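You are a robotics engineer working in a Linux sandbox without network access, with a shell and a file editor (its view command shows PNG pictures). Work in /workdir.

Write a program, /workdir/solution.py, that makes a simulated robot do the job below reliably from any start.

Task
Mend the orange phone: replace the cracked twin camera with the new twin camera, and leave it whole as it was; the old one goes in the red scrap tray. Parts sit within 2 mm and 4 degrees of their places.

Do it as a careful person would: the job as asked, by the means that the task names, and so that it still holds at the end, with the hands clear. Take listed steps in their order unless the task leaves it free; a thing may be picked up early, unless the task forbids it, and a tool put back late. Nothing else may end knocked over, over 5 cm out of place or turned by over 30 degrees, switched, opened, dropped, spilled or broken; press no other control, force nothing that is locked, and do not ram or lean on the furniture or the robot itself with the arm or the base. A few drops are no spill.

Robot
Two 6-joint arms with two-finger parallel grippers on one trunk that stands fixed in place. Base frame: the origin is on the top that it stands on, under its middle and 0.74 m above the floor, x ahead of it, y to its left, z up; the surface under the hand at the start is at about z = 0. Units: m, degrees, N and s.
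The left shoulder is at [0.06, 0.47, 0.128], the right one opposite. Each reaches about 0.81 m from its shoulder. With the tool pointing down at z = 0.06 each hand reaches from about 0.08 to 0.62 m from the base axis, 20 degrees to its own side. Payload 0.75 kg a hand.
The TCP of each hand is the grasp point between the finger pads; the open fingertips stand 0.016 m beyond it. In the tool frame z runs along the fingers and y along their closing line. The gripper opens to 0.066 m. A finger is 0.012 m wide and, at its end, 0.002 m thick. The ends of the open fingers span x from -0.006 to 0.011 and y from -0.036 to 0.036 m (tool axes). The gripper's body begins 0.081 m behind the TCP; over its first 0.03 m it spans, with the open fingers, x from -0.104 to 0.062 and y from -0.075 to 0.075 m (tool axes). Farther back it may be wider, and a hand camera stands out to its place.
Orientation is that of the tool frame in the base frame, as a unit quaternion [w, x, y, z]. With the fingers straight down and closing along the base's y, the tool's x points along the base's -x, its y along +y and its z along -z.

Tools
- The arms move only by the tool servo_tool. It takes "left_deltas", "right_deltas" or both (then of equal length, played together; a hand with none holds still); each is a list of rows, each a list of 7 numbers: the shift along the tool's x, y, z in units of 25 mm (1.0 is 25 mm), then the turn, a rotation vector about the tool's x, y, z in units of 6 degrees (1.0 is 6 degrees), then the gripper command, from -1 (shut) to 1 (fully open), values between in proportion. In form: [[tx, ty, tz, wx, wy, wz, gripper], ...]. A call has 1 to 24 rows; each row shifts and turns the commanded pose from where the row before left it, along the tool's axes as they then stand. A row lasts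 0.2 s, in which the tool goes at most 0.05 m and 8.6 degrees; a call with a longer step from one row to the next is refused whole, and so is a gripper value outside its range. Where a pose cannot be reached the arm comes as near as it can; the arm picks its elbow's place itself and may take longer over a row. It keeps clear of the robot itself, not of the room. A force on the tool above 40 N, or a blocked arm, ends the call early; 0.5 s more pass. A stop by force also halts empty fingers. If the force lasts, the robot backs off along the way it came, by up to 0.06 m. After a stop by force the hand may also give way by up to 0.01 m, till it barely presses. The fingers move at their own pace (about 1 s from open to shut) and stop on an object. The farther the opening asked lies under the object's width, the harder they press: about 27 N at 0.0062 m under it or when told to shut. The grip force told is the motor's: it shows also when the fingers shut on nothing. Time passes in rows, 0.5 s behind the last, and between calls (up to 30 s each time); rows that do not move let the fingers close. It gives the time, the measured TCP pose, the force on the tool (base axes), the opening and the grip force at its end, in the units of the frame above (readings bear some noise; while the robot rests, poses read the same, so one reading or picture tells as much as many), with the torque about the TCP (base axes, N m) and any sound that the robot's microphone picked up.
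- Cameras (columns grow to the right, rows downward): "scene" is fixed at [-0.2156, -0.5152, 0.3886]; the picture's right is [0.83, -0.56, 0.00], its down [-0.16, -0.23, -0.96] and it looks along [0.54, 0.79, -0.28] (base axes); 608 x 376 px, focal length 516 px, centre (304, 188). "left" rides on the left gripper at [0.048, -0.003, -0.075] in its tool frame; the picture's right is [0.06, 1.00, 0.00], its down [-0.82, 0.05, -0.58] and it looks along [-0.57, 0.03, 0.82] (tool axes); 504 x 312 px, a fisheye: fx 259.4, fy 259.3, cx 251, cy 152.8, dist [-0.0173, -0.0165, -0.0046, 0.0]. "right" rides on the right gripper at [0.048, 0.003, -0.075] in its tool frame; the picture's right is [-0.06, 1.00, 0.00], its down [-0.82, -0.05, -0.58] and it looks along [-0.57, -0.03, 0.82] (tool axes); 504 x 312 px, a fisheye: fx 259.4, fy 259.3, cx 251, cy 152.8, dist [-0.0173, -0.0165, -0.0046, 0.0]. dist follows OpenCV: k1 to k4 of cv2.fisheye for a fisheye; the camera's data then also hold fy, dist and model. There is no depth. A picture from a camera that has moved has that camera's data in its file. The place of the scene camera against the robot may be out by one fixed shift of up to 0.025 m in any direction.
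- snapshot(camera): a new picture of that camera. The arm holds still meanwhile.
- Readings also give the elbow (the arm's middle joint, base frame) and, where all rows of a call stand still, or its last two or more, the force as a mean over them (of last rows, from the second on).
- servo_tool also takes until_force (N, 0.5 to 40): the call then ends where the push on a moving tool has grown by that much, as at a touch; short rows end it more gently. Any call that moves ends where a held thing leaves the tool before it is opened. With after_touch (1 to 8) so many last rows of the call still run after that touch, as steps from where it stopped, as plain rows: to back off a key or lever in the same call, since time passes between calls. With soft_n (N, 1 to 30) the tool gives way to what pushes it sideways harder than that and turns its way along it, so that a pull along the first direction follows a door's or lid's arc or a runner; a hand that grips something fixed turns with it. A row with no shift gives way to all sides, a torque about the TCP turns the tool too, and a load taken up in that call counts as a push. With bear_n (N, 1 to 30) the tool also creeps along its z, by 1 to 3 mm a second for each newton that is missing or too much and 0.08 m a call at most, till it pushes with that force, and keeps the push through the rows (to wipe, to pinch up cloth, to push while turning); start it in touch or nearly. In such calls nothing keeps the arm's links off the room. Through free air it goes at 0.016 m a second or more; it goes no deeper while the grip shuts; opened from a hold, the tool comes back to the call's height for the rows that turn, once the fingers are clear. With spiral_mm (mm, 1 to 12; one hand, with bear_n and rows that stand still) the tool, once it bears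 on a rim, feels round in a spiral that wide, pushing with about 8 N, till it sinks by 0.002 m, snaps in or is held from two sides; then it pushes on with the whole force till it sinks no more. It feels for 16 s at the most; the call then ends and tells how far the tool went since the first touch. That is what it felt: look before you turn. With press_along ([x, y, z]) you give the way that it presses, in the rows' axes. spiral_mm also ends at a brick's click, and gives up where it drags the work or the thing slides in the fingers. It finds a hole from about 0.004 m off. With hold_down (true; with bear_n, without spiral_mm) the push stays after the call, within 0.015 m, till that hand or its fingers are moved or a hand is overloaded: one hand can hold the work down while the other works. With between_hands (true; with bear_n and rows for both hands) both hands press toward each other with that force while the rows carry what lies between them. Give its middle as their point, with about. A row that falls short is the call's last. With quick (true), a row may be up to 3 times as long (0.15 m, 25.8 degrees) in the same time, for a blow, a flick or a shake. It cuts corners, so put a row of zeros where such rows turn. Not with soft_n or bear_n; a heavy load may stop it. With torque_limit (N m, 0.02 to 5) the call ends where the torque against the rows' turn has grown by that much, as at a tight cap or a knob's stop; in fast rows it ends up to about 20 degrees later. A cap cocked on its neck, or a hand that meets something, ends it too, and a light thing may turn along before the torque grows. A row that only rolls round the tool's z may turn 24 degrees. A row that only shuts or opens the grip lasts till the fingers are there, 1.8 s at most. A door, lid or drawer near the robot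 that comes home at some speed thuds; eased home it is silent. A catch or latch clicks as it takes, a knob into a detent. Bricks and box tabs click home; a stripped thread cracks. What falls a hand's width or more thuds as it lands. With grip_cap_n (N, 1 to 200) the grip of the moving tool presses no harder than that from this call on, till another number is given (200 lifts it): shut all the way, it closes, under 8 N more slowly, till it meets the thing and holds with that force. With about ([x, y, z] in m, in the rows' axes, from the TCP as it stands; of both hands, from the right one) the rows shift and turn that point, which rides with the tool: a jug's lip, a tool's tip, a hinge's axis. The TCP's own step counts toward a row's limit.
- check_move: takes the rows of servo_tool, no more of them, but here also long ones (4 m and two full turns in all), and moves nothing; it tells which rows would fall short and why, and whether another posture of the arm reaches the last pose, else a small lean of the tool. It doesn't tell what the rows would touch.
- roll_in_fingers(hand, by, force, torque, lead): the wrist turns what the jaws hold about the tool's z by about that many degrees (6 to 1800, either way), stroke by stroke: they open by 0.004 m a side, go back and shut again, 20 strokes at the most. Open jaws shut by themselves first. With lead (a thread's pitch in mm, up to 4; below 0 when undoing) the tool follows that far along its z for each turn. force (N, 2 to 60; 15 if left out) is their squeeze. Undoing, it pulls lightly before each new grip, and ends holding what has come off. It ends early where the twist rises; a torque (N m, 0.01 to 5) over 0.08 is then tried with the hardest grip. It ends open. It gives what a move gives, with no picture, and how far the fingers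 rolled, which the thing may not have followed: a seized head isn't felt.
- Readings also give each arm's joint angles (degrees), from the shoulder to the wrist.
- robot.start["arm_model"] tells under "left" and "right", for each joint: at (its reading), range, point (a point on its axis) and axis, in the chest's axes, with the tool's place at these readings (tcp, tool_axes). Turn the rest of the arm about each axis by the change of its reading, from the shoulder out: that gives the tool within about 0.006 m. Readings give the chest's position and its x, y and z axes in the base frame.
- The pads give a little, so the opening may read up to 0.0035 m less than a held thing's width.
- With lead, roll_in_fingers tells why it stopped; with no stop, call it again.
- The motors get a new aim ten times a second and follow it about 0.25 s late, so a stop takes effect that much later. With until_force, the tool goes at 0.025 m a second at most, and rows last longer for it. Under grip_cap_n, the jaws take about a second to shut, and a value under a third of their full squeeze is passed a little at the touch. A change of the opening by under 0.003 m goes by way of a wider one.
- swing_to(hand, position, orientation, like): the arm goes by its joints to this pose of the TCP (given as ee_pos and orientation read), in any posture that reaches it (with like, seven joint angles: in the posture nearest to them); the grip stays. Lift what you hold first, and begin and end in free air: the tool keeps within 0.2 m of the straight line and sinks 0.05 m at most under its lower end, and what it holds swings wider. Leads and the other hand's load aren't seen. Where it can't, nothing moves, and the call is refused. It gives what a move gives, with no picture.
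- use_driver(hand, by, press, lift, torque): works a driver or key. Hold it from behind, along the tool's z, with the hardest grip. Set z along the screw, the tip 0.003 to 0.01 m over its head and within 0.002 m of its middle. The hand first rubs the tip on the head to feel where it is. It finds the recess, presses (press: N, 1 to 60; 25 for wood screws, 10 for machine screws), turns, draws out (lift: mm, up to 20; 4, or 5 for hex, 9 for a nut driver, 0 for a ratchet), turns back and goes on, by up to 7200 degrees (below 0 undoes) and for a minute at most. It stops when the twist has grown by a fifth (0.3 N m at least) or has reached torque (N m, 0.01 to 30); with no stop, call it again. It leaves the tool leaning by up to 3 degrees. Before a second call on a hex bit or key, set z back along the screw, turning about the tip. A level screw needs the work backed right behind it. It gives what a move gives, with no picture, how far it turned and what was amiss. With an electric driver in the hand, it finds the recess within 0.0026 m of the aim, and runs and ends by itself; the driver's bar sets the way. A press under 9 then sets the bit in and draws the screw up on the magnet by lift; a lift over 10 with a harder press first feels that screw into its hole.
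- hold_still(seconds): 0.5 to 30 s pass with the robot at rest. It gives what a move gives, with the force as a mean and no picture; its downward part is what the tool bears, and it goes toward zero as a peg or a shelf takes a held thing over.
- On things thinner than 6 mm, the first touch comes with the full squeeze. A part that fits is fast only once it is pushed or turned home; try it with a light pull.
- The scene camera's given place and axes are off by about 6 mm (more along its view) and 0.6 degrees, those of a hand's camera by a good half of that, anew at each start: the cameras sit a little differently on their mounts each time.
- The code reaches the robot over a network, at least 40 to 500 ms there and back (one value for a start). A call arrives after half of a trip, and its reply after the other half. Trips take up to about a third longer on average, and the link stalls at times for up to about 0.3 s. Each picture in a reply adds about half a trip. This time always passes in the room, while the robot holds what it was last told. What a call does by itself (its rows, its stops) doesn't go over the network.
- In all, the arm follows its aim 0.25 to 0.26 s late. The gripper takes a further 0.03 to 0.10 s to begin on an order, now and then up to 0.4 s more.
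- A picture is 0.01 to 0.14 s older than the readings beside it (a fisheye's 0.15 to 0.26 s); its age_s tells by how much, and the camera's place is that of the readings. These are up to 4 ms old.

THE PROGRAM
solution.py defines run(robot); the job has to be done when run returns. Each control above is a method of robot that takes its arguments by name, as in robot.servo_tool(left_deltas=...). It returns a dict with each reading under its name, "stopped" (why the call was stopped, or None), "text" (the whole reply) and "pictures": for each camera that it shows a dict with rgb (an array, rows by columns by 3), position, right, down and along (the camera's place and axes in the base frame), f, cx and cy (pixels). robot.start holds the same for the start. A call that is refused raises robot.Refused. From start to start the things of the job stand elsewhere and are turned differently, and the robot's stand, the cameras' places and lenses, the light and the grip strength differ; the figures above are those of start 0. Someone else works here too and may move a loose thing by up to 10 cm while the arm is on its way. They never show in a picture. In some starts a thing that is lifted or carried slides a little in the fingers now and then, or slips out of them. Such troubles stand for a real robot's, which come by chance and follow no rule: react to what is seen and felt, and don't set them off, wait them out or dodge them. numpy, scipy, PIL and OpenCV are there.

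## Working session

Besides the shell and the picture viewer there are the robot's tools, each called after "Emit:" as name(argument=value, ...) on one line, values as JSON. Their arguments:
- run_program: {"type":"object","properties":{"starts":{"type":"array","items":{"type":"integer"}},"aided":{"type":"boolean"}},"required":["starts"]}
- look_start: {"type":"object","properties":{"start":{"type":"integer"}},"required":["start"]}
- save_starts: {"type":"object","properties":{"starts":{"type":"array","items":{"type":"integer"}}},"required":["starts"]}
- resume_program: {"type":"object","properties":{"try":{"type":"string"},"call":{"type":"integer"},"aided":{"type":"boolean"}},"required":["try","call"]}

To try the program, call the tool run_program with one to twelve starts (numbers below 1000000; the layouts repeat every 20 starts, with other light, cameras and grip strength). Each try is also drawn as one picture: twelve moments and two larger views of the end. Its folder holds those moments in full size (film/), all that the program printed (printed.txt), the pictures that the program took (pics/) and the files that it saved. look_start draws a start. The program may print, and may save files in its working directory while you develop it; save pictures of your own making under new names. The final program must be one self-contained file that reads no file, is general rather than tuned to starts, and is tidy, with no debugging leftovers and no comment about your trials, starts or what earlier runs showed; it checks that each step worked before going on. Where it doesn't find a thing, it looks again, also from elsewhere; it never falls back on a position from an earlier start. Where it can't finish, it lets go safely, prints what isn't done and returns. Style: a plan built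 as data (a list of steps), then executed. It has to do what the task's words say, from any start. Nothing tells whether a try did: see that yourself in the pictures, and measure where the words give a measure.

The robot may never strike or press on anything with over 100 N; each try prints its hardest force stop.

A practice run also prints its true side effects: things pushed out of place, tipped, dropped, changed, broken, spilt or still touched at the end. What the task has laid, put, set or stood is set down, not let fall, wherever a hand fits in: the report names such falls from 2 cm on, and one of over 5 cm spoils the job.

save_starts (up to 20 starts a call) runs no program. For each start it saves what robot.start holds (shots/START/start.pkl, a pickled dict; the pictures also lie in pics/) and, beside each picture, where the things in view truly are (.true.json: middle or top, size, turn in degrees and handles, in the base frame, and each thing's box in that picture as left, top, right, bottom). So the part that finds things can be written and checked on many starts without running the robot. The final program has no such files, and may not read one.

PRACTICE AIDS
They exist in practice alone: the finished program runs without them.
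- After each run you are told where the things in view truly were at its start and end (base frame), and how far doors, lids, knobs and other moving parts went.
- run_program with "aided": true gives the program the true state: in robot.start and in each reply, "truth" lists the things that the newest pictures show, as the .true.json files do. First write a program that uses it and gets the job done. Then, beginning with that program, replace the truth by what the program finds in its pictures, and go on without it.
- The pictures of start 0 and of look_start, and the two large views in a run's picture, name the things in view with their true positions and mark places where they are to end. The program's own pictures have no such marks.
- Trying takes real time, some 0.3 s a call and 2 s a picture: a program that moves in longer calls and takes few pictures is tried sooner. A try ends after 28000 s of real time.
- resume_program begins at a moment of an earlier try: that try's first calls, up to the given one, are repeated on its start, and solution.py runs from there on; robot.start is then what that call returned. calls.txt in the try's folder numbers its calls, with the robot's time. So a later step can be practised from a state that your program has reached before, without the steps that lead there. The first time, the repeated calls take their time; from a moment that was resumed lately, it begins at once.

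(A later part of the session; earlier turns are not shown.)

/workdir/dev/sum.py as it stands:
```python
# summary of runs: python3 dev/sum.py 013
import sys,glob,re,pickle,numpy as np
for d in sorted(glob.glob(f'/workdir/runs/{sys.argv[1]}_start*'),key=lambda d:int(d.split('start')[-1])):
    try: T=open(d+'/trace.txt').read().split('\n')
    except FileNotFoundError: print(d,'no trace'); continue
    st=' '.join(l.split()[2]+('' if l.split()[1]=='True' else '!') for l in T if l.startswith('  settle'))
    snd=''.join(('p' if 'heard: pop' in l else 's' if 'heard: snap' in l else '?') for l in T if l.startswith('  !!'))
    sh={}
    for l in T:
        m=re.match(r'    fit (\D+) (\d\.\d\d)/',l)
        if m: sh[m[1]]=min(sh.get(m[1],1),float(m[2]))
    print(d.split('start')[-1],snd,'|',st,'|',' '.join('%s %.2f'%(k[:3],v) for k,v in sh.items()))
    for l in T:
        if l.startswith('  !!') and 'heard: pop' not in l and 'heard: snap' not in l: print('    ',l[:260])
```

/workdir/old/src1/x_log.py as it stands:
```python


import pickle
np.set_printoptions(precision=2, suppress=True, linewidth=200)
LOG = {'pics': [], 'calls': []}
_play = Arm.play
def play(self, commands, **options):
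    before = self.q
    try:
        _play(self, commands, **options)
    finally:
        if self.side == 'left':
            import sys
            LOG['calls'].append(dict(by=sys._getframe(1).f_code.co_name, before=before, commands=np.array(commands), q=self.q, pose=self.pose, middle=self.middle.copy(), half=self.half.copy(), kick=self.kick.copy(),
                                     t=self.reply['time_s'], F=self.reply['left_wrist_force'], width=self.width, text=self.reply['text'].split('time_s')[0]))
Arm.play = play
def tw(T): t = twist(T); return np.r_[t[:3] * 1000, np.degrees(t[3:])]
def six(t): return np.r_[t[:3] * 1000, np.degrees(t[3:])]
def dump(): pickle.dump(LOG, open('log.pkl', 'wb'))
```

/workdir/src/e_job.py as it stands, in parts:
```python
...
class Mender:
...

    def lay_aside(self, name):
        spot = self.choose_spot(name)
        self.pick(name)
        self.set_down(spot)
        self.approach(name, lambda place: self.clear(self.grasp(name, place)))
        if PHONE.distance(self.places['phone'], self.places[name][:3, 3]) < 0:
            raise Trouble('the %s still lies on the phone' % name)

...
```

```bash
cd /workdir; python3 dev/sum.py 013; sed -n '/^26 /,/^37 /p' runs/013_start18/trace.txt | grep -v "fit phone 0.9\|fit phone 1.0" | sed 's/\] home/ home/' | cut -c1-135; echo ...; sed -n '/^47 /,/^53 /p' runs/013_start18/trace.txt | cut -c1-125;  grep "^[0-9]" runs/013_start16/trace.txt | awk '{print $2}' | uniq -c | tr '\n' ' ' | sed 's/  */ /g; s/lay_aside/L/g; s/seat/S/g'
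```

```text
13 ppss | 0 2 0 5 0 19 7 2 5 5 1 1 4 0 2 1 4 2 | pho 0.67 cov 0.99 bra 0.96 cra 0.66 tra 1.00 res 1.00 new 0.54
14 ppss | 1 3 0 2 0 13 1 3 3 5 1 1 0 2 0 0 5 | pho 0.86 cov 1.00 bra 0.90 cra 0.67 tra 1.00 res 0.99 new 0.52
15 ppss | 4 7 0 3 1 18 0 0 9 1 5 4 0 2 4 24! 1 | pho 0.68 cov 0.98 bra 0.96 cra 0.67 tra 1.00 res 0.98 new 0.47
16 ppss | 2 1 0 3 0 17 2 0 2 2 0 6 2 5 0 6 2 9 1 | pho 0.61 cov 0.00 bra 0.97 cra 0.63 tra 1.00 res 0.98 new 0.54
17 ppss | 0 19 1 2 0 9 0 7 2 1 1 1 1 3 4 | pho 0.88 cov 0.98 bra 0.91 cra 0.66 tra 1.00 res 0.98 new 0.55
18 pppss | 0 3 0 2 1 1 5 0 10 1 2 1 1 0 0 2 0 1 3 0 5 3 7 7 0 2 7 | pho 0.86 cov 0.99 bra 0.00 cra 0.67 tra 1.00 res 0.98 new 0.00
19 ppss | 0 5 0 0 0 3 0 8 5 1 5 3 2 0 0 3 | pho 0.85 cov 0.98 bra 0.88 cra 0.68 tra 1.00 res 0.99 new 0.53
27 ppss | 0 0 0 0 0 3 0 2 3 0 3 2 0 0 4 | pho 0.87 cov 1.00 bra 0.96 cra 0.66 tra 1.00 res 0.98 new 0.57
26 seat.pick.approach t=114 tips [323.56 326.89  54.08] w 39.7 Fz -0.7
    fit rest 1.00/96 [ 1.08  0.05 -0.05 -0.06  0.41 -0.04] 
    fit new camera 1.00/88 [-0.1   0.11 -0.08 -0.01  0.09 -0.05 home [-0.1   0.11 -0.08 -0.01  0.09 -0.05]
  settle True 0
27 seat.pick.measure t=116 tips [326.12 330.59  27.19] w 39.7 Fz 6.1
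    fit rest 1.00/89 [ 0.14 -0.5  -0.21 -0.12  0.29 -0.04] 
    fit new camera 1.00/88 [-0.   -0.11 -0.15 -0.    0.13 -0.1  home [-0.   -0.11 -0.15 -0.    0.13 -0.1 ]
  settle True 10
28 seat.pick.measure t=127 tips [326.39 330.14  17.59] w 39.7 Fz -1.5
    fit rest 0.98/83 [-0.03  0.68  0.05 -0.23  0.25  0.03] 
    fit new camera 1.00/88 [ 0.09 -0.06 -0.14 -0.01  0.1  -0.18 home [ 0.09 -0.06 -0.14 -0.01  0.1  -0.18]
  settle True 1
29 seat.pick.measure t=128 tips [326.43 329.91  17.79] w 39.7 Fz -2.4
    fit rest 0.99/86 [-0.   -1.06 -0.02 -0.13  0.17  0.02] 
    fit new camera 1.00/88 [ 0.07 -0.04 -0.1   0.01  0.11 -0.11 home [ 0.07 -0.04 -0.1   0.01  0.11 -0.11]
30 seat.pick t=131 tips [328.1  328.03  24.72] w 29.1 Fz -2.8
    truth new twin camera [324, 322, 26] -112.0 1
    fit new camera 1.00/58 [-0.03  0.   -0.01  0.02  0.03 -0.04 home [ 2.35 -0.65  6.8  -0.34 -1.19 -0.12]
31 seat.approach t=135 tips [401.21 207.7   38.37] w 29.1 Fz -2.0
    truth new twin camera [395, 200, 37] -90.0 1
    fit new camera 0.59/34 [-0.99 -0.   -0.   -0.    0.    0.01 home [-2.42  0.1  17.17  0.35  0.15  0.01]
32 seat.line_up.measure t=137 tips [403.59 207.19  27.58] w 29.1 Fz 5.3
    truth new twin camera [398, 199, 25] -90.0 1
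    fit new camera 0.53/31 [ 0.1 -0.   0.  -0.  -0.   0.  home [-0.1  -0.14  6.55  0.2   0.03 -0.15]
  settle True 2
33 seat.line_up.measure t=139 tips [404.01 207.14  25.52] w 29.1 Fz -1.1
    truth new twin camera [398, 199, 23] -90.0 1
    fit new camera 0.50/29 [ 0.04 -0.    0.    0.   -0.   -0.   home [ 0.48 -0.75  4.35  0.58  0.02 -0.16]
34 seat.press_home.measure t=141 tips [403.62 207.35  24.11] w 29.1 Fz 9.7
    fit new camera 0.50/29 [ 0.02 -0.   -0.    0.    0.   -0.   home [ 0.09 -0.81  2.76  0.52  0.29 -0.13]
35 seat.press_home.measure t=143 tips [403.09 207.88  23.42] w 29.1 Fz 7.3
    truth new twin camera [397, 200, 22] -90.0 0
    fit new camera 0.00/18 [ 0.1  0.  -0.  -0.   0.   0.  home [-0.23 -0.15  2.66  0.84  0.35 -0.14]
36 seat.press_home.measure t=146 tips [403.29 207.78  23.12] w 29.1 Fz 11.4
    fit new camera 0.00/22 [ 0.04 -0.   -0.    0.    0.    0.   home [ 0.08 -0.49  1.97  0.82  0.28 -0.07]
37 seat.line_up.measure t=149 tips [404.54 209.26  26.51] w 29.1 Fz -1.6
...
47 seat.press_home.measure t=167 tips [403.37 207.53  22.76] w 29.1 Fz 11.7
    fit new camera 0.42/25 [ 0.04  0.   -0.   -0.    0.    0.01] home [ 0.02 -0.41  1.77  0.4   0.68 -0.14]
    fit phone 0.97/139 [-0.11  0.06  0.27  0.31  0.32  0.01] 
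## put the new camera in: the new camera does not go in
48 seat.pick.approach t=184 tips [408.09 319.81  52.85] w 39.6 Fz -0.7
    truth new twin camera [404, 312, 4] -90.0 0
    fit new camera 0.94/83 [0.56 0.34 0.03 0.02 0.01 0.06] 
  settle True 0
49 seat.pick.measure t=187 tips [407.59 321.17  11.05] w 39.6 Fz 6.1
    fit new camera 0.91/80 [-0.19 -0.22 -0.13  0.03  0.17 -0.05] 
  settle True 2
50 seat.pick.measure t=190 tips [407.6  320.82   2.77] w 39.6 Fz -2.1
    fit new camera 0.64/56 [ 0.41 -0.19  0.07  0.03  0.02  0.12] 
## put the new camera in: the new camera is not where it was
51 seat.pick.approach t=196 tips [407.6  319.78  52.04] w 39.9 Fz -2.9
    fit new camera 0.94/83 [-0.07 -0.57  0.04  0.03 -0.01  0.2 ] 
  settle True 0
52 seat.pick.measure t=198 tips [407.21 319.6   11.09] w 39.9 Fz 6.3
    fit new camera 0.91/80 [ 0.28  0.54 -0.09  0.08  0.13 -0.21] 
  settle True 1
53 seat.pick.measure t=200 tips [408.03 320.77   3.09] w 39.9 Fz -3.6
 3 survey 2 survey.calibrate 1 L.choose_spot 1 L.pick.approach 2 L.pick.measure 1 L.pick 1 L.approach 1 L.choose_spot 1 L.pick.approach 2 L.pick.measure 1 L.pick 1 L.approach 1 scrap.pick.approach 3 scrap.pick.measure 1 scrap.pick 1 scrap.approach 1 scrap.measure 1 S.pick.approach 2 S.pick.measure 1 S.pick 1 S.approach 2 S.line_up.measure 1 S.press_home.measure 1 S.measure 1 S.pick.approach 2 S.pick.measure 1 S.pick 1 S.approach 2 S.line_up.measure 2 S.press_home.measure 2 S.line_up.measure 1 S.press_home.measure 1 S.measure 2 S.pick.approach 2 S.pick.measure 1 S.pick 1 S.approach 2 S.line_up.measure 3 S.press_home.measure 3 S.line_up.measure 1 S.press_home.measure 1 S.measure 
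```

```bash
cd /workdir; ls; ls runs; wc -l src/*; cat src/a_geom.py src/b_see.py
```

```text
dev
old
pics
runs
shots
solution.py
src
start0
002_start0
003_start0
004_start0
005_start0
006_start0
006_start15
006_start2
006_start9
007_start0
008_start1
008_start10
008_start12
008_start15
008_start2
008_start6
008_start7
008_start9
009_start0
010_start0
011_start0
012_start1
012_start10
012_start11
012_start12
012_start2
012_start3
012_start4
012_start5
012_start6
012_start7
012_start8
012_start9
013_start13
013_start14
013_start15
013_start16
013_start17
013_start18
013_start19
013_start27
   86 src/a_geom.py
  257 src/b_see.py
  174 src/c_arm.py
   43 src/d_shapes.py
  488 src/e_job.py
   58 src/x_exp1.py
   20 src/x_exp2.py
   50 src/x_exp3.py
   84 src/x_log.py
 1260 total
from collections import namedtuple

import cv2
import numpy as np
from scipy.optimize import least_squares
from scipy.spatial.transform import Rotation

inv = np.linalg.inv
norm = np.linalg.norm
MM = 0.001


# ---------------------------------------------------------------- poses

def pose(position=(0, 0, 0), turn=(0, 0, 0)):
    """4 x 4 pose from a position and a rotation vector or matrix."""
    T = np.eye(4)
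    turn = np.asarray(turn, float)
    T[:3, :3] = turn if turn.ndim == 2 else Rotation.from_rotvec(turn).as_matrix()
    T[:3, 3] = position
    return T


def flat(x, y, z=0.0, yaw=0.0):
    """Pose of a thing that lies level."""
    return pose((x, y, z), (0, 0, yaw))


def raised(T, dz):
    return pose((0, 0, dz)) @ T


def twist(T):
    """Position and rotation vector of a pose."""
    return np.r_[T[:3, 3], Rotation.from_matrix(T[:3, :3]).as_rotvec()]


def gap(A, B):
    """Shift and turn from pose A to pose B, in the axes that both are given in."""
    return np.r_[B[:3, 3] - A[:3, 3], Rotation.from_matrix(B[:3, :3] @ A[:3, :3].T).as_rotvec()]


def nudged(T, step):
    """Pose T, shifted and turned about its own origin by a step as gap gives it."""
    return pose(T[:3, 3] + step[:3], Rotation.from_rotvec(step[3:]).as_matrix() @ T[:3, :3])


def apply(T, points):
    return np.asarray(points) @ T[:3, :3].T + T[:3, 3]


def yaw_of(T):
    return np.arctan2(T[1, 0], T[0, 0])


def tilt_of(T):
    return np.arccos(np.clip(T[2, 2], -1, 1))


def levelled(T, z):
    return flat(T[0, 3], T[1, 3], z, yaw_of(T))


def level_grid(centre, count, step):
    """Points of a level square grid, count steps each way from its centre."""
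    i, j = np.mgrid[-count:count + 1, -count:count + 1] * step
    return centre + np.stack([i, j, 0 * i], -1)


def squared(matrix):
    """The rotation nearest to a matrix."""
    u, _, v = np.linalg.svd(matrix)
    return u @ v


def read_pose(reply, side):
    w, x, y, z = reply[side + '_orientation']
    return pose(reply[side + '_ee_pos'], Rotation.from_quat([x, y, z, w]).as_matrix())


def doubt(sideways, height, tilt, yaw):
    """Six tolerances from four, given in mm and degrees."""
    return np.r_[np.array([sideways, sideways, height]) * MM, np.radians([tilt, tilt, yaw])]


FINGERS_DOWN = pose(turn=(0, np.pi, 0))


# ---------------------------------------------------------------- pictures and outlines

BRIGHT = np.array([1, 1, 1]) / 3
WARM = np.array([0.7, 0, -0.7])
RED = np.array([0.7, -0.7, 0])
NOT_GREEN = np.array([1, -2, 1.0])

Fit = namedtuple('Fit', 'place share count spread')


def rounded(box, z, spacing):
    """Points and outward normals round a level box (x, y, half x, half y, corner radius)."""
    cx, cy, hx, hy, r = box
    points, normals = [], []
    for axis, half, span in ((0, hx, hy - r), (1, hy, hx - r)):
        count = int(round(2 * span / spacing))
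        for side in (1, -1):
            for t in (np.arange(count) + 0.5) / max(count, 1) * 2 - 1:
                points.append(np.roll([side * half, t * span], axis))
                normals.append(np.roll([side, 0], axis))
    count = 4 * int(round(r * np.pi / 2 / spacing))
    for angle in (np.arange(count) + 0.5) / max(count, 1) * 2 * np.pi:
        n = np.array([np.cos(angle), np.sin(angle)])
        points.append(n * r + np.sign(n) * [hx - r, hy - r])
        normals.append(n)
    count = len(points)
    return np.c_[np.array(points) + [cx, cy], np.full(count, z)], np.c_[np.array(normals), np.zeros(count)]


def outside(points, box):
    """Signed distance of points from a level box, seen from above."""
    cx, cy, hx, hy, r = box
    q = np.abs(points[..., :2] - [cx, cy]) - [hx - r, hy - r]
    return norm(np.maximum(q, 0), axis=-1) + np.minimum(q.max(-1), 0) - r


class Shape:
    """The edges by which a thing is known, and the blocks with which it hides things. All in mm.

    An edge is (box, top, foot, tints, spacing, keep). Its inside has more of a tint than its outside.
    Where the edge faces the camera, it shows at the height of its foot; without a foot it is left out there.
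    A block is (box, foot, top). The edges look the same after a turn by period.
    """

    def __init__(self, edges, blocks, hue=None, period=np.pi):
        parts = []
        for box, top, foot, tints, spacing, *keep in edges:
            p, n = rounded(box, top, spacing)
            if keep:
                wanted = keep[0](p)
                p, n = p[wanted], n[wanted]
            parts.append((p * MM, n, np.full(len(p), np.nan if foot is None else foot * MM),
                          np.tile(np.resize(tints, (3, 3)), (len(p), 1, 1)), np.full(len(p), len(parts))))
        self.points, self.normals, self.feet, self.tints, self.groups = map(np.concatenate, zip(*parts))
        self.blocks = [(np.array(box) * MM, foot * MM, top * MM) for box, foot, top in blocks]
        self.border = self.points[self.groups == 0]
        self.radius = norm(self.border[:, :2], axis=1).max()
        self.top = max(top for _, _, top in self.blocks)
        self.hue, self.period = hue, period

    def distance(self, place, points):
        """How far points lie beside the thing, seen from above."""
        return np.min([outside(apply(inv(place), points), box) for box, _, _ in self.blocks], axis=0)

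    def hides(self, points, eye, margin):
        hidden = np.zeros(len(points), bool)
        for box, foot, top in self.blocks:
            for z in np.linspace(foot, top, 2 + int((top - foot) / 0.004)):
                share = (z - points[:, 2]) / (eye[2] - points[:, 2])
                crossing = points + share[:, None] * (eye - points)
                hidden |= (top > points[:, 2] + margin) & (share > 0) & (outside(crossing, box) < margin)
        return hidden

    def outline(self, place, eye, others=()):
        """Points, normals, tangents and tints of the edges that are in sight from the eye."""
        own = apply(inv(place), eye)
        points = self.points.copy()
        facing = ((own - points) * self.normals).sum(1) > 0
        points[facing, 2] = self.feet[facing]
        seen = ~np.isnan(points[:, 2]) & ~self.hides(self.points, own, 0.5 * MM)
        for shape, there in others:
            seen &= ~shape.hides(apply(inv(there) @ place, np.nan_to_num(points)), apply(inv(there), eye), 1.2 * MM)
        normals = self.normals[seen]
        return points[seen], normals, np.cross([0, 0, 1], normals), self.tints[seen]


# Corners of a finger's outline in the tool frame, y from its pad: outer edge (2), tip (2), inner edge.
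FINGER = np.array([[14.92, 18.67, -22.75], [7.65, 1.6, 15], [9.5, 0, 15.4], [-2.4, -0.05, 15.45], [-26, 6.5, -49]]) * MM
TIP = np.array([2.6, 0, 15.4]) * MM


class Fingers:
    """The outline of both fingers at one opening."""

    def __init__(self, opening):
        self.opening = opening

    def corners(self, side):
        return (FINGER + [0, self.opening / 2, 0]) * [1, side, 1]

    def outline(self, *_):
        parts = []
        for side in (1, -1):
            c = self.corners(side)
            for a, b, out, count in ((0, 1, (1, side, 0.3), 30), (2, 3, (0, -side, 0), 14), (3, 4, (0.3, -side, 0), 40)):
                edge = c[b] - c[a]
                points = c[a] + np.linspace(0.2 if a == 2 else 0.1, 0.88, count)[:, None] * edge
                parts.append((points, np.tile(out, (count, 1)), np.tile(edge / norm(edge), (count, 1)),
                              np.tile(-BRIGHT, (count, 1, 1))))
        return tuple(map(np.concatenate, zip(*parts)))


class Picture:
    """A picture of the hand's fisheye camera, taken from the given pose."""

    DIRECTIONS = 24

    def __init__(self, data, camera):
        self.camera = camera
        self.focal = np.array([data['f'], data['fy']])
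        self.centre = np.array([data['cx'], data['cy']])
        self.bend = np.r_[np.array(data['dist'])[::-1], 1]
        self.rgb = cv2.GaussianBlur(np.float32(data['rgb']), (0, 0), 0.7)
        lit = np.uint8(data['rgb'].max(-1) > 5)
        self.rgb *= 130 / np.percentile(self.rgb.mean(-1)[lit > 0], 75)
        lit = cv2.morphologyEx(lit, cv2.MORPH_CLOSE, np.ones((15, 15), np.uint8))
        self.clear = cv2.erode(lit, np.ones((7, 7), np.uint8), borderValue=0)

    def project(self, place, points):
        points = apply(inv(self.camera) @ place, points)
        r = np.hypot(points[..., 0], points[..., 1]) + 1e-12
        angle = np.minimum(np.arctan2(r, points[..., 2]), 1.35)
        return self.centre + self.focal * points[..., :2] * (angle * np.polyval(self.bend, angle ** 2) / r)[..., None]

    def mask_fingers(self, tool, opening):
        for side in (1, -1):
            c = Fingers(opening).corners(side)
            wing = [0, side * 0.08, 0]
            ring = np.array([c[0] + wing + [0.01, 0, 0], c[0], c[1], c[3], c[4] + (c[4] - c[3]) * 0.15,
                             c[4] + wing + [0, 0, -0.03]])
            line = np.vstack([np.linspace(a, b, 12) for a, b in zip(ring, np.roll(ring, -1, 0))])
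            polygon = np.int32(np.round(self.project(tool, line)))
            cv2.fillPoly(self.clear, [polygon], 0)
            cv2.polylines(self.clear, [polygon], True, 0, 5)

    def sample(self, pixels):
        return cv2.remap(self.rgb, np.float32(pixels), None, cv2.INTER_CUBIC)

    def shows(self, pixels):
        return cv2.remap(self.clear, np.float32(pixels), None, cv2.INTER_NEAREST) > 0

    def hues(self, pixels):
        """Logarithms of red and of blue over green."""
        logs = np.log(np.maximum(self.sample(pixels), 5))
        return logs[..., ::2] - logs[..., 1:2]

    def has_hue(self, shape, place):
        if shape.hue is None:
            return True
        pixels = self.project(place, np.array([shape.border * [k, k, 1] for k in (0.45, 0.6, 0.75)]))
        seen = self.shows(pixels)
        if not seen.any():
            return False
        hue = np.median(self.hues(pixels)[seen], axis=0)
        return min(norm(hue - vividness * np.array(shape.hue)) for vividness in (0.75, 1, 1.25, 1.5)) < 0.22

    def edges(self, place, outline, reach):
        """For each outline point in view: the nearest fitting edge within reach pixels, and its strength."""
        points, normals, tangents, tints = outline
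        at = self.project(place, points)
        along = self.project(place, points + tangents * 1e-4) - at
        along /= norm(along, axis=1, keepdims=True) + 1e-12
        across = along[:, ::-1] * [1, -1]
        across *= np.sign((across * (self.project(place, points + normals * 1e-4) - at)).sum(1))[:, None]
        steps = np.arange(-reach - 1, reach + 1.01, 0.25)
        line = at[:, None] + steps[:, None] * across[:, None]
        profile = sum(self.sample(line + k * along[:, None]) for k in (-1, 0, 1)) @ tints.transpose(0, 2, 1) / 3
        slope, steps = (profile[:, :-4] - profile[:, 4:]).max(-1), steps[2:-2]
        peaks = (slope[:, 1:-1] >= slope[:, :-2]) & (slope[:, 1:-1] > slope[:, 2:])
        merit = np.where(peaks, slope[:, 1:-1] / (1 + (steps[1:-1] / reach) ** 2), -1)
        best, row = merit.argmax(1) + 1, np.arange(len(points))
        a, b, c = (slope[row, best + k] for k in (-1, 0, 1))
        offset = steps[best] + 0.125 * (a - c) / np.minimum(a - 2 * b + c, -1e-6) * (merit.max(1) > 0)
        found = at + offset[:, None] * across
        view = self.shows(at[None])[0]
        strength = np.where(self.shows(found[None])[0] & (merit.max(1) > 0), b, 0)
        return points[view], found[view], across[view], strength[view]

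    def fit(self, shape, prior, doubt, reach, others=()):
        """Fit a shape to edges within reach pixels. doubt is how far it may lie from the prior, in its own axes."""
        place, pull = prior, np.diag(1 / np.array(doubt) ** 2)
        for reach in [reach] + [r for r in (14, 10, 6, 4, 2.5) if r < reach] + [2]:
            outline = shape.outline(place, self.camera[:3, 3], others)
            if len(outline[0]) < 8 or self.shows(self.project(place, outline[0])[None]).sum() < 8:
                return Fit(prior, 0.0, 0, inv(pull))
            points, found, across, strength = self.edges(place, outline, reach)
            trust = np.clip((strength - 2) / 6, 0, 1)
            moves = np.array([points + d for d in np.eye(3) * 1e-5] + [points + np.cross(d, points) for d in np.eye(3) * 1e-5])
            for width in (reach / 2, reach / 4, reach / 6, reach / 6):
                at = self.project(place, points)
                miss = ((at - found) * across).sum(1)
                slopes = ((self.project(place, moves) - at) * across).sum(2) / 1e-5
                weighted = slopes * trust / (1 + (miss / width) ** 2) ** 2 / 0.6 ** 2
                spread = inv(weighted @ slopes.T + pull)
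                step = -spread @ (weighted @ miss + pull @ twist(inv(prior) @ place))
                place = place @ pose(step[:3], step[3:])
        good = (np.abs(miss) < 0.8) & (strength > 3.5)
        return Fit(place, good.mean(), int(good.sum()), spread)

    def candidates(self, shape, centre, radius, count=6):
        """The level places within radius of a point at which the picture looks most like the shape."""
        step = max(shape.radius / 30, norm(centre - self.camera[:3, 3]) / 200, radius / 130)
        rim, inner = int(shape.radius / step) + 2, int(radius / step) + 1
        size = 2 * inner + 1
        grid = level_grid(centre, inner + rim, step)
        answers = [self.edge_maps(grid + [0, 0, shape.points[k, 2]], shape.tints[k])
                   for k in np.unique(shape.groups, return_index=True)[1]]
        best, best_yaw = np.zeros((2, size, size), np.float32)
        for yaw in np.arange(0, shape.period, 1.5 * step / shape.radius):
            turn = flat(0, 0, 0, yaw)
            normals = apply(turn, shape.normals[::2])
            ways = np.round(np.arctan2(normals[:, 1], normals[:, 0]) / (2 * np.pi) * self.DIRECTIONS).astype(int)
            cells = np.round(apply(turn, shape.points[::2]) / step).astype(int) + rim
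            score = sum(answers[group][way % self.DIRECTIONS][i:i + size, j:j + size]
                        for group, way, (i, j, _) in zip(shape.groups[::2], ways, cells))
            best_yaw[score > best] = yaw
            best = np.maximum(best, score)
        peaks = np.argwhere(best == cv2.dilate(best, np.ones((9, 9), np.uint8)))
        peaks = peaks[np.argsort(-best[tuple(peaks.T)])[:count]]
        return [flat(*grid[i + rim, j + rim], best_yaw[i, j]) for i, j in peaks]

    def edge_maps(self, grid, tints):
        """For each direction of an outward normal: how well each point of a level grid suits such an edge."""
        pixels = self.project(np.eye(4), grid)
        image, seen = np.float32(self.sample(pixels) @ tints.T), self.shows(pixels)
        gx, gy = (cv2.Sobel(image, cv2.CV_32F, k, 1 - k) / 8 for k in (0, 1))
        size, maps = np.hypot(gx, gy) + 1e-6, []
        for angle in np.arange(self.DIRECTIONS) * 2 * np.pi / self.DIRECTIONS:
            agreement = np.clip(-(gx * np.cos(angle) + gy * np.sin(angle)) / size, 0, 1) ** 8
            answer = np.where(seen, (agreement * size / (size + 4)).max(-1), 0.2)
            maps.append(cv2.blur(cv2.dilate(np.float32(answer), np.ones((3, 3), np.uint8)), (3, 3)))
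        return maps


def camera_mount(reply, side):
    """The camera's pose in the tool frame, put right by how the open fingers show in its picture, and how well they fit."""
    data = reply['pictures'][side]
    given = pose(data['position'], squared(np.array([data['right'], data['down'], data['along']]).T))
    picture = Picture(data, inv(read_pose(reply, side)) @ given)
    fingers = Fingers(reply[side + '_width'])
    fits = [picture.fit(fingers, pose(shift), doubt(4, 4, 0.35, 0.35), 14)
            for shift in np.vstack([np.zeros(3), np.eye(3), -np.eye(3)]) * 5 * MM]
    best = max(fits, key=lambda fit: fit.share)
    best = picture.fit(fingers, pose(best.place[:3, 3]), doubt(4, 4, 0.35, 0.35), 4)
    return inv(best.place) @ picture.camera, best.share
```

```bash
cd /workdir; cat src/c_arm.py src/d_shapes.py src/x_log.py
```

```text
# ---------------------------------------------------------------- the arm

JOINTS = [0, 1, 3, 4, 5, 6]
FULL_OPENING = 0.066


class Trouble(Exception):
    """A step did not come out as it should."""


class Chain:
    """Kinematics of one arm."""

    def __init__(self, start, side):
        model, chest = start['arm_model'][side], np.array(start['chest position'])
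        self.zero = np.radians(model['at'])[JOINTS]
        self.pivots = np.array(model['point'])[JOINTS] + chest
        self.axes = np.array(model['axis'])[JOINTS]
        self.axes /= norm(self.axes, axis=1, keepdims=True)
        self.tool = pose(model['tcp'] + chest, squared(np.array(model['tool_axes']).T))

    def forward(self, q):
        """The tool's pose and the Jacobian."""
        T, axes, pivots = np.eye(4), [], []
        turns = Rotation.from_rotvec(self.axes * (q - self.zero)[:, None]).as_matrix()
        for axis, pivot, turn in zip(self.axes, self.pivots, turns):
            axes.append(T[:3, :3] @ axis)
            pivots.append(apply(T, pivot))
            T = T @ pose(pivot - turn @ pivot, turn)
        T = T @ self.tool
        return T, np.hstack([np.cross(axes, T[:3, 3] - np.array(pivots)), axes]).T

    def solve(self, target, q):
        for _ in range(40):
            T, J = self.forward(q)
            miss = gap(T, target)
            if np.abs(miss).max() < 1e-6:
                break
            step = np.linalg.solve(J.T @ J + 1e-6 * np.eye(6), J.T @ miss)
            q = q + step * min(1, 0.3 / np.abs(step).max())
        return q


class Arm:
    """One arm. Its pose is the reading, put right by the joints' zero errors.

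    A joint stays put while its command lies within a band round it, so commands are set beyond that band.
    The band is learnt as the arm moves.
    """

    SCATTER = np.radians([0.06, 0.08, 0.09, 0.11, 0.13, 0.13])
    SHOULDER = np.eye(6)[1]

    def __init__(self, robot, side):
        self.robot, self.side = robot, side
        self.chain = Chain(robot.start, side)
        self.opening = FULL_OPENING
        self.zero_errors = np.zeros(6)
        self.middle = np.radians([0, -0.65, 0.05, 0.1, 0, 0])
        self.half = np.radians([0.15, 1.05, 0.38, 0.22, 0.2, 0.18])
        self.kick = np.radians([[0.15, 0.25, 0.2, 0.28, 0.25, 0.25]] * 2)
        self.sounds = ''
        self.read(robot.start)
        self.aim = read_pose(robot.start, side)

    def read(self, reply):
        self.reply = reply
        rough = np.radians(reply[self.side + '_joint angles'])[JOINTS]
        self.q = self.chain.solve(read_pose(reply, self.side), rough) + self.zero_errors
        self.pose = self.chain.forward(self.q)[0]
        self.width = reply[self.side + '_width']

    def reach(self, T):
        return norm(T[:2, 3] - self.chain.pivots[0, :2])

    def command(self, q, side=0):
        """The command that brings the joints to q from that side. The shoulder's band grows with its load."""
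        load = np.radians(self.reach(self.chain.forward(q)[0]) - 0.45) * self.SHOULDER
        return q + self.middle - 2.3 * load + side * (self.half + 1.7 * load)

    def play(self, commands, **options):
        """Send a row for each set of joint commands, and more where a step is too long."""
        rows = []
        for q in commands:
            step = gap(self.aim, self.chain.forward(q - self.zero_errors)[0])
            count = int(max(norm(step[:3]) / 0.045, norm(step[3:]) / 0.14)) + 1
            for _ in range(count):
                aim = nudged(self.aim, step / count)
                row = twist(inv(self.aim) @ aim) / np.repeat([0.025, np.radians(6)], 3)
                rows.append(row.tolist() + [2 * self.opening / FULL_OPENING - 1])
                self.aim = aim
        for first in range(0, len(rows), 24):
            self.read(self.robot.servo_tool(**{self.side + '_deltas': rows[first:first + 24]}, **options))
            self.sounds += ' ' + str(self.reply.get('heard') or '')
            if self.reply['stopped'] or 'measured' in self.reply['text']:
                self.aim = read_pose(self.reply, self.side)
                raise Trouble('the arm stopped: ' + self.reply['text'].split('time_s')[0].strip())

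    def rest(self, rows=1):
        """Leave every joint in the middle of its band."""
        self.play([self.command(self.q)] * rows)

    def grip(self, opening):
        self.opening = opening
        self.rest(2)

    def move(self, *targets, pace=0.025):
        """Go along straight lines, pace metres a row, and slow down at the end."""
        path, here = [self.q], self.pose
        for target in targets:
            step = gap(here, target)
            count = int(max(norm(step[:3]) / pace, norm(step[3:]) / 0.11)) + 1
            shares = np.arange(1, count + 1) / count
            if target is targets[-1]:
                shares = np.r_[shares[:-1], 1 - 0.4 / count, 1 - 0.1 / count, 1]
            for share in shares:
                path.append(self.chain.solve(nudged(here, step * share), path[-1]))
            here = target
        commands, trail, side = [], self.q, np.zeros(6)
        for q in path[1:]:
            going = np.abs(q - trail) > self.SCATTER
            side, trail = np.where(going, np.sign(q - trail), side), np.where(going, q, trail)
            commands.append(self.command(q, side))
        self.play(commands)
        short = np.clip(path[-1] - self.q, -0.012, 0.012)
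        self.middle = self.middle + 0.35 * short
        self.half = np.clip(self.half + 0.12 * side * short, np.radians(0.1), np.radians(2))

    def dip(self, depth, pace=0.0012):
        """Go down (or up) a few millimetres by the shoulder alone, which keeps the tool steadiest sideways."""
        turn = self.SHOULDER * -depth / self.chain.forward(self.q)[1][2, 1]
        count = int(abs(depth) / pace) + 1
        self.play([self.command(self.q + turn * k / count, np.sign(turn)) for k in range(count + 1)])

    def settle(self, target, slack, carried=np.eye(4), floor=None, tries=24):
        """Tap single joints till the carried frame lies within the slack of the target (3 shifts, 3 turns).

        With a floor, the sideways miss is judged where a dip would bring that frame down to this height.
        """
        for left in range(tries, -1, -1):
            here, J = self.pose @ carried, self.chain.forward(self.q)[1]
            J[:3] += np.cross(J[3:].T, here[:3, 3] - self.pose[:3, 3]).T
            miss = gap(here, target)
            if floor is not None:
                drift = J[:2, 1] / J[2, 1]
                miss[:2] += drift * (here[2, 3] - floor)
                J[:2] -= np.outer(drift, J[2])
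            miss, J = miss / slack, J / np.array(slack)[:, None]
            if np.abs(miss).max() <= 1 or not left:
                return np.abs(miss).max() <= 1
            if left % 8 == 0 and np.abs(miss[3:]).max() > 1.5:
                self.move(target @ inv(carried), pace=0.004)
                continue
            options = []
            for choice in range(1, 64):
                used = [j for j in range(6) if choice >> j & 1]
                step, sway = np.zeros(6), (J[:, used] ** 2).sum(0)
                step[used] = np.linalg.solve(J[:, used].T @ J[:, used] + np.diag(0.003 * sway), J[:, used].T @ miss)
                cost = ((J @ step - miss) ** 2).sum() + sway @ (self.SCATTER[used] ** 2 + (0.25 * step[used]) ** 2)
                options.append((cost, choice, step))
            self.tap(min(options)[2])

    def tap(self, step):
        """Turn joints by small steps with a short kick beyond their bands."""
        before, side = self.q, np.sign(step)
        way = (side > 0).astype(int), np.arange(6)
        kick = side * self.kick[way] + np.clip(step, -0.006, 0.006)
        self.play([self.command(before + step, side) + kick, self.command(before + step)])
        short = step - (self.q - before)
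        self.kick[way] = np.clip(self.kick[way] + side * np.clip(0.6 * short, -0.002, 0.002), -0.004, 0.016)
        strayed = (side == 0) & (np.abs(short) > 1.5 * self.SCATTER)
        self.middle = self.middle + 0.5 * short * strayed


# ---------------------------------------------------------------- the things, in mm, x along the phone

SIDES = (1, -1)
CORNERS = [(a, b) for a in SIDES for b in SIDES]
GREY, PINK, DEEP_RED, ORANGE, MAT_GREEN = (0.03, 0.04), (0.31, 0.1), (0.78, -0.07), (0.69, -0.71), (-0.25, -0.07)


def disc(x, y, r):
    return x, y, r, r, r


BASE_PLATE = (0, 0, 95.05, 65.05, 8.7)
JAWS = [(0, b * 51.2, 44.4, 8.2, 1) for b in SIDES]
HOLDER_EDGES = ([(BASE_PLATE, 12.1, None, NOT_GREEN, 3.5)] + [(jaw, 20.8, None, -WARM, 3) for jaw in JAWS]
                + [(disc(a * 82.9, b * 53.95, 4), 13.7, 13.7, BRIGHT, 2.5) for a, b in CORNERS])
HOLDER_BLOCKS = ([(BASE_PLATE, 0, 12), ((0, 0, 81, 40, 11), 12, 20.5), ((0, 78, 10, 17, 1), 5, 25)]
                 + [(jaw, 12, 20.8) for jaw in JAWS])
INNER_EDGES = ([((-24.4, 0, 32.6, 31, 0), 22, 22, BRIGHT, 3, lambda p: np.abs(p[:, 1] + 20) > 6),    # battery label
                ((-20.2, -20, 42.3, 4.4, 0), 22.3, 22.3, WARM, 3, lambda p: p[:, 0] < 20),           # ribbon
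                ((47, 0, 10.1, 17.15, 0), 20.3, 20.3, WARM, 2)]                                      # camera pocket
               + [(disc(47 + a * 20, b * 27, 1.8), 20.7, 20.7, WARM, 1.4) for a, b in CORNERS])
HOLDER = Shape(HOLDER_EDGES, HOLDER_BLOCKS)
PHONE = Shape(HOLDER_EDGES + INNER_EDGES, HOLDER_BLOCKS)

LID, KNOB = (0, 0, 78, 37, 9.2), disc(-3.9, 0, 16.8)
COVER = Shape(
    edges=[(LID, 1.5, 1.5, WARM, 3), ((47.1, 0, 13.3, 20.4, 3.6), 5.6, 1.5, -WARM, 2.5), (KNOB, 17.3, None, -WARM, 2.5)],
    blocks=[(LID, 0, 1.5), ((47.1, 0, 12.5, 19.6, 3.6), 1.5, 5.6), (KNOB, 1.5, 17.3)], hue=ORANGE, period=2 * np.pi)

SHEET = (0, 0, 24, 31, 4.3)
BRACKET = Shape(
    edges=[(SHEET, 1, 1, BRIGHT, 2)] + [(disc(0, b * 7, 5.07), 5.5, 6, -BRIGHT, 1.5) for b in SIDES],
    blocks=[(SHEET, 0, 1), ((0, 0, 11, 18, 2), 1, 5.4)], hue=GREY)

BODY = (0, 0, 7.95, 15, 1.9)
CAMERA = Shape([(BODY, 6, 6, (-BRIGHT, WARM, -RED), 1)], [(BODY, 0, 6)], GREY)
SUNK_CAMERA = Shape([(BODY, 6, 1.2, (BRIGHT, WARM), 1)], [(BODY, 0, 6)], GREY)

SLAB, RIM = (0, 0, 35, 40, 3), (0, 0, 42.5, 55, 8)
REST = Shape([(SLAB, 7, 0, NOT_GREEN, 2.5)], [(SLAB, 0, 7)], PINK)
TRAY = Shape([(RIM, 22, None, RED, 3)], [(RIM, 0, 4)], DEEP_RED)


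import pickle, sys, traceback
np.set_printoptions(precision=2, suppress=True, linewidth=200)
LOG = {'pics': [], 'calls': [], 'fits': []}
TRACE = []
def tw(T): t = twist(T); return np.r_[t[:3] * 1000, np.degrees(t[3:])]
def six(t): return np.r_[t[:3] * 1000, np.degrees(t[3:])]
def say(*a): TRACE.append(' '.join(map(str, a)))
_print = print
def print(*a):
    say('##', *a)
    if not str(a[0]).startswith('done'): _print('[%d]' % len(LOG['pics']), *a)
def stack():
    f, out = sys._getframe(2), []
    while f and f.f_code.co_name not in ('run', '_run'):
        if f.f_code.co_name not in ('<lambda>', '<listcomp>', 'look'): out.append(f.f_code.co_name)
        f = f.f_back
    return '.'.join(out[::-1])
_play = Arm.play
def play(self, commands, **options):
    before = self.q
    try:
        _play(self, commands, **options)
    finally:
        if self.side == 'left':
            extra = {k: v for k, v in self.reply.items() if k not in ('text', 'pictures', 'truth') and not k.startswith(('left', 'right', 'chest', 'time')) and v}
            text = self.reply['text']; text = text.split('time_s')[0] + text.split(']]')[-1].strip()
            if extra or text: say('  !!', stack(), extra, text[:300])
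            LOG['calls'].append(dict(by=stack(), before=before, commands=np.array(commands), q=self.q, pose=self.pose, middle=self.middle.copy(), half=self.half.copy(), kick=self.kick.copy(),
                                     t=self.reply['time_s'], F=self.reply['left_wrist_force'], width=self.width, text=text, pic=len(LOG['pics'])))
Arm.play = play
_settle = Arm.settle
def settle(self, *a, **k):
    n = len(LOG['calls']); ok = _settle(self, *a, **k); say('  settle', ok, len(LOG['calls']) - n); return ok
Arm.settle = settle
_fit = Bench.fit
def fit(self, picture, name, prior, doubts, reach, shape=None):
    f = _fit(self, picture, name, prior, doubts, reach, shape)
    if sys._getframe(1).f_code.co_name != 'search':
        rel = ''
        if name in PARTS and norm(f.place[:2, 3] - self.home(name)[:2, 3]) < .02: rel = 'home %s' % tw(inv(self.home(name)) @ f.place)
        say('    fit', name, '%.2f/%d' % (f.share, f.count), tw(inv(prior) @ f.place), rel)
        LOG['fits'].append(dict(pic=len(LOG['pics']) - 1, name=name, prior=prior, place=f.place, share=f.share, sunk=shape is SUNK_CAMERA, places=dict(self.places)))
    return f
Bench.fit = fit
_search = Bench.search
def search(self, picture, name, centre, radius):
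    f = _search(self, picture, name, centre, radius)
    say('    search', name, f and ('%.2f/%d' % (f.share, f.count), tw(f.place)))
    if f: LOG['fits'].append(dict(pic=getattr(picture, 'index', -1), name=name, prior=f.place, place=f.place, share=f.share, sunk=False, places=dict(self.places)))
    return f
Bench.search = search
class Spy:
    def __init__(self, robot): self.robot = robot; self.last = {}; self.mender = None
    def __getattr__(self, k): return getattr(self.robot, k)
    def snapshot(self, **k):
        r = self.robot.snapshot(**k); m = self.mender; tag = stack()
        truth = r.get('truth', [])
        say(len(LOG['pics']), tag, 't=%.0f' % m.arm.reply['time_s'], 'tips', apply(m.arm.pose, TIP) * 1000, 'w %.1f' % (m.arm.width * 1000), 'Fz', m.arm.reply['left_wrist_force'][2])
        for t in truth:
            now = (np.round(np.array(t.get('centre', t.get('top'))) * 1000).astype(int).tolist(), t['yaw'], t.get('tilt'))
            if t['name'] in self.last and self.last[t['name']] != now: say('    truth', t['name'], *now)
            self.last[t['name']] = now
        LOG['pics'].append(dict(d=r['pictures']['left'], tag=tag, tool=inv(m.mount), width=m.arm.width, truth=truth, pose=m.arm.pose, q=m.arm.q, held=m.held, hold=m.hold, places=dict(m.places), keys=list(r), reading={k: v for k, v in r.items() if k.startswith('left')}))
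        return r
_init = Mender.__init__
def init(self, robot):
    _init(self, robot); robot.mender = self; LOG['mount'] = self.mount
Mender.__init__ = init
_look = Mender.look
def look(self):
    p = _look(self); p.index = len(LOG['pics']) - 1; return p
Mender.look = look
_run = run
def run(robot):
    LOG['start'] = robot.start; spy = Spy(robot)
    try: _run(spy)
    except Exception: _print(traceback.format_exc())
    finally:
        m = spy.mender
        say('zero errors', np.degrees(m.arm.zero_errors)); LOG['bare'] = m.bench.bare; LOG['zero'] = m.arm.zero_errors
        _print('pics', len(LOG['pics']), 'calls', len(LOG['calls']), 'time', m.arm.reply['time_s'])
        pickle.dump(LOG, open('log.pkl', 'wb')); open('trace.txt', 'w').write('\n'.join(TRACE) + '\n')
```

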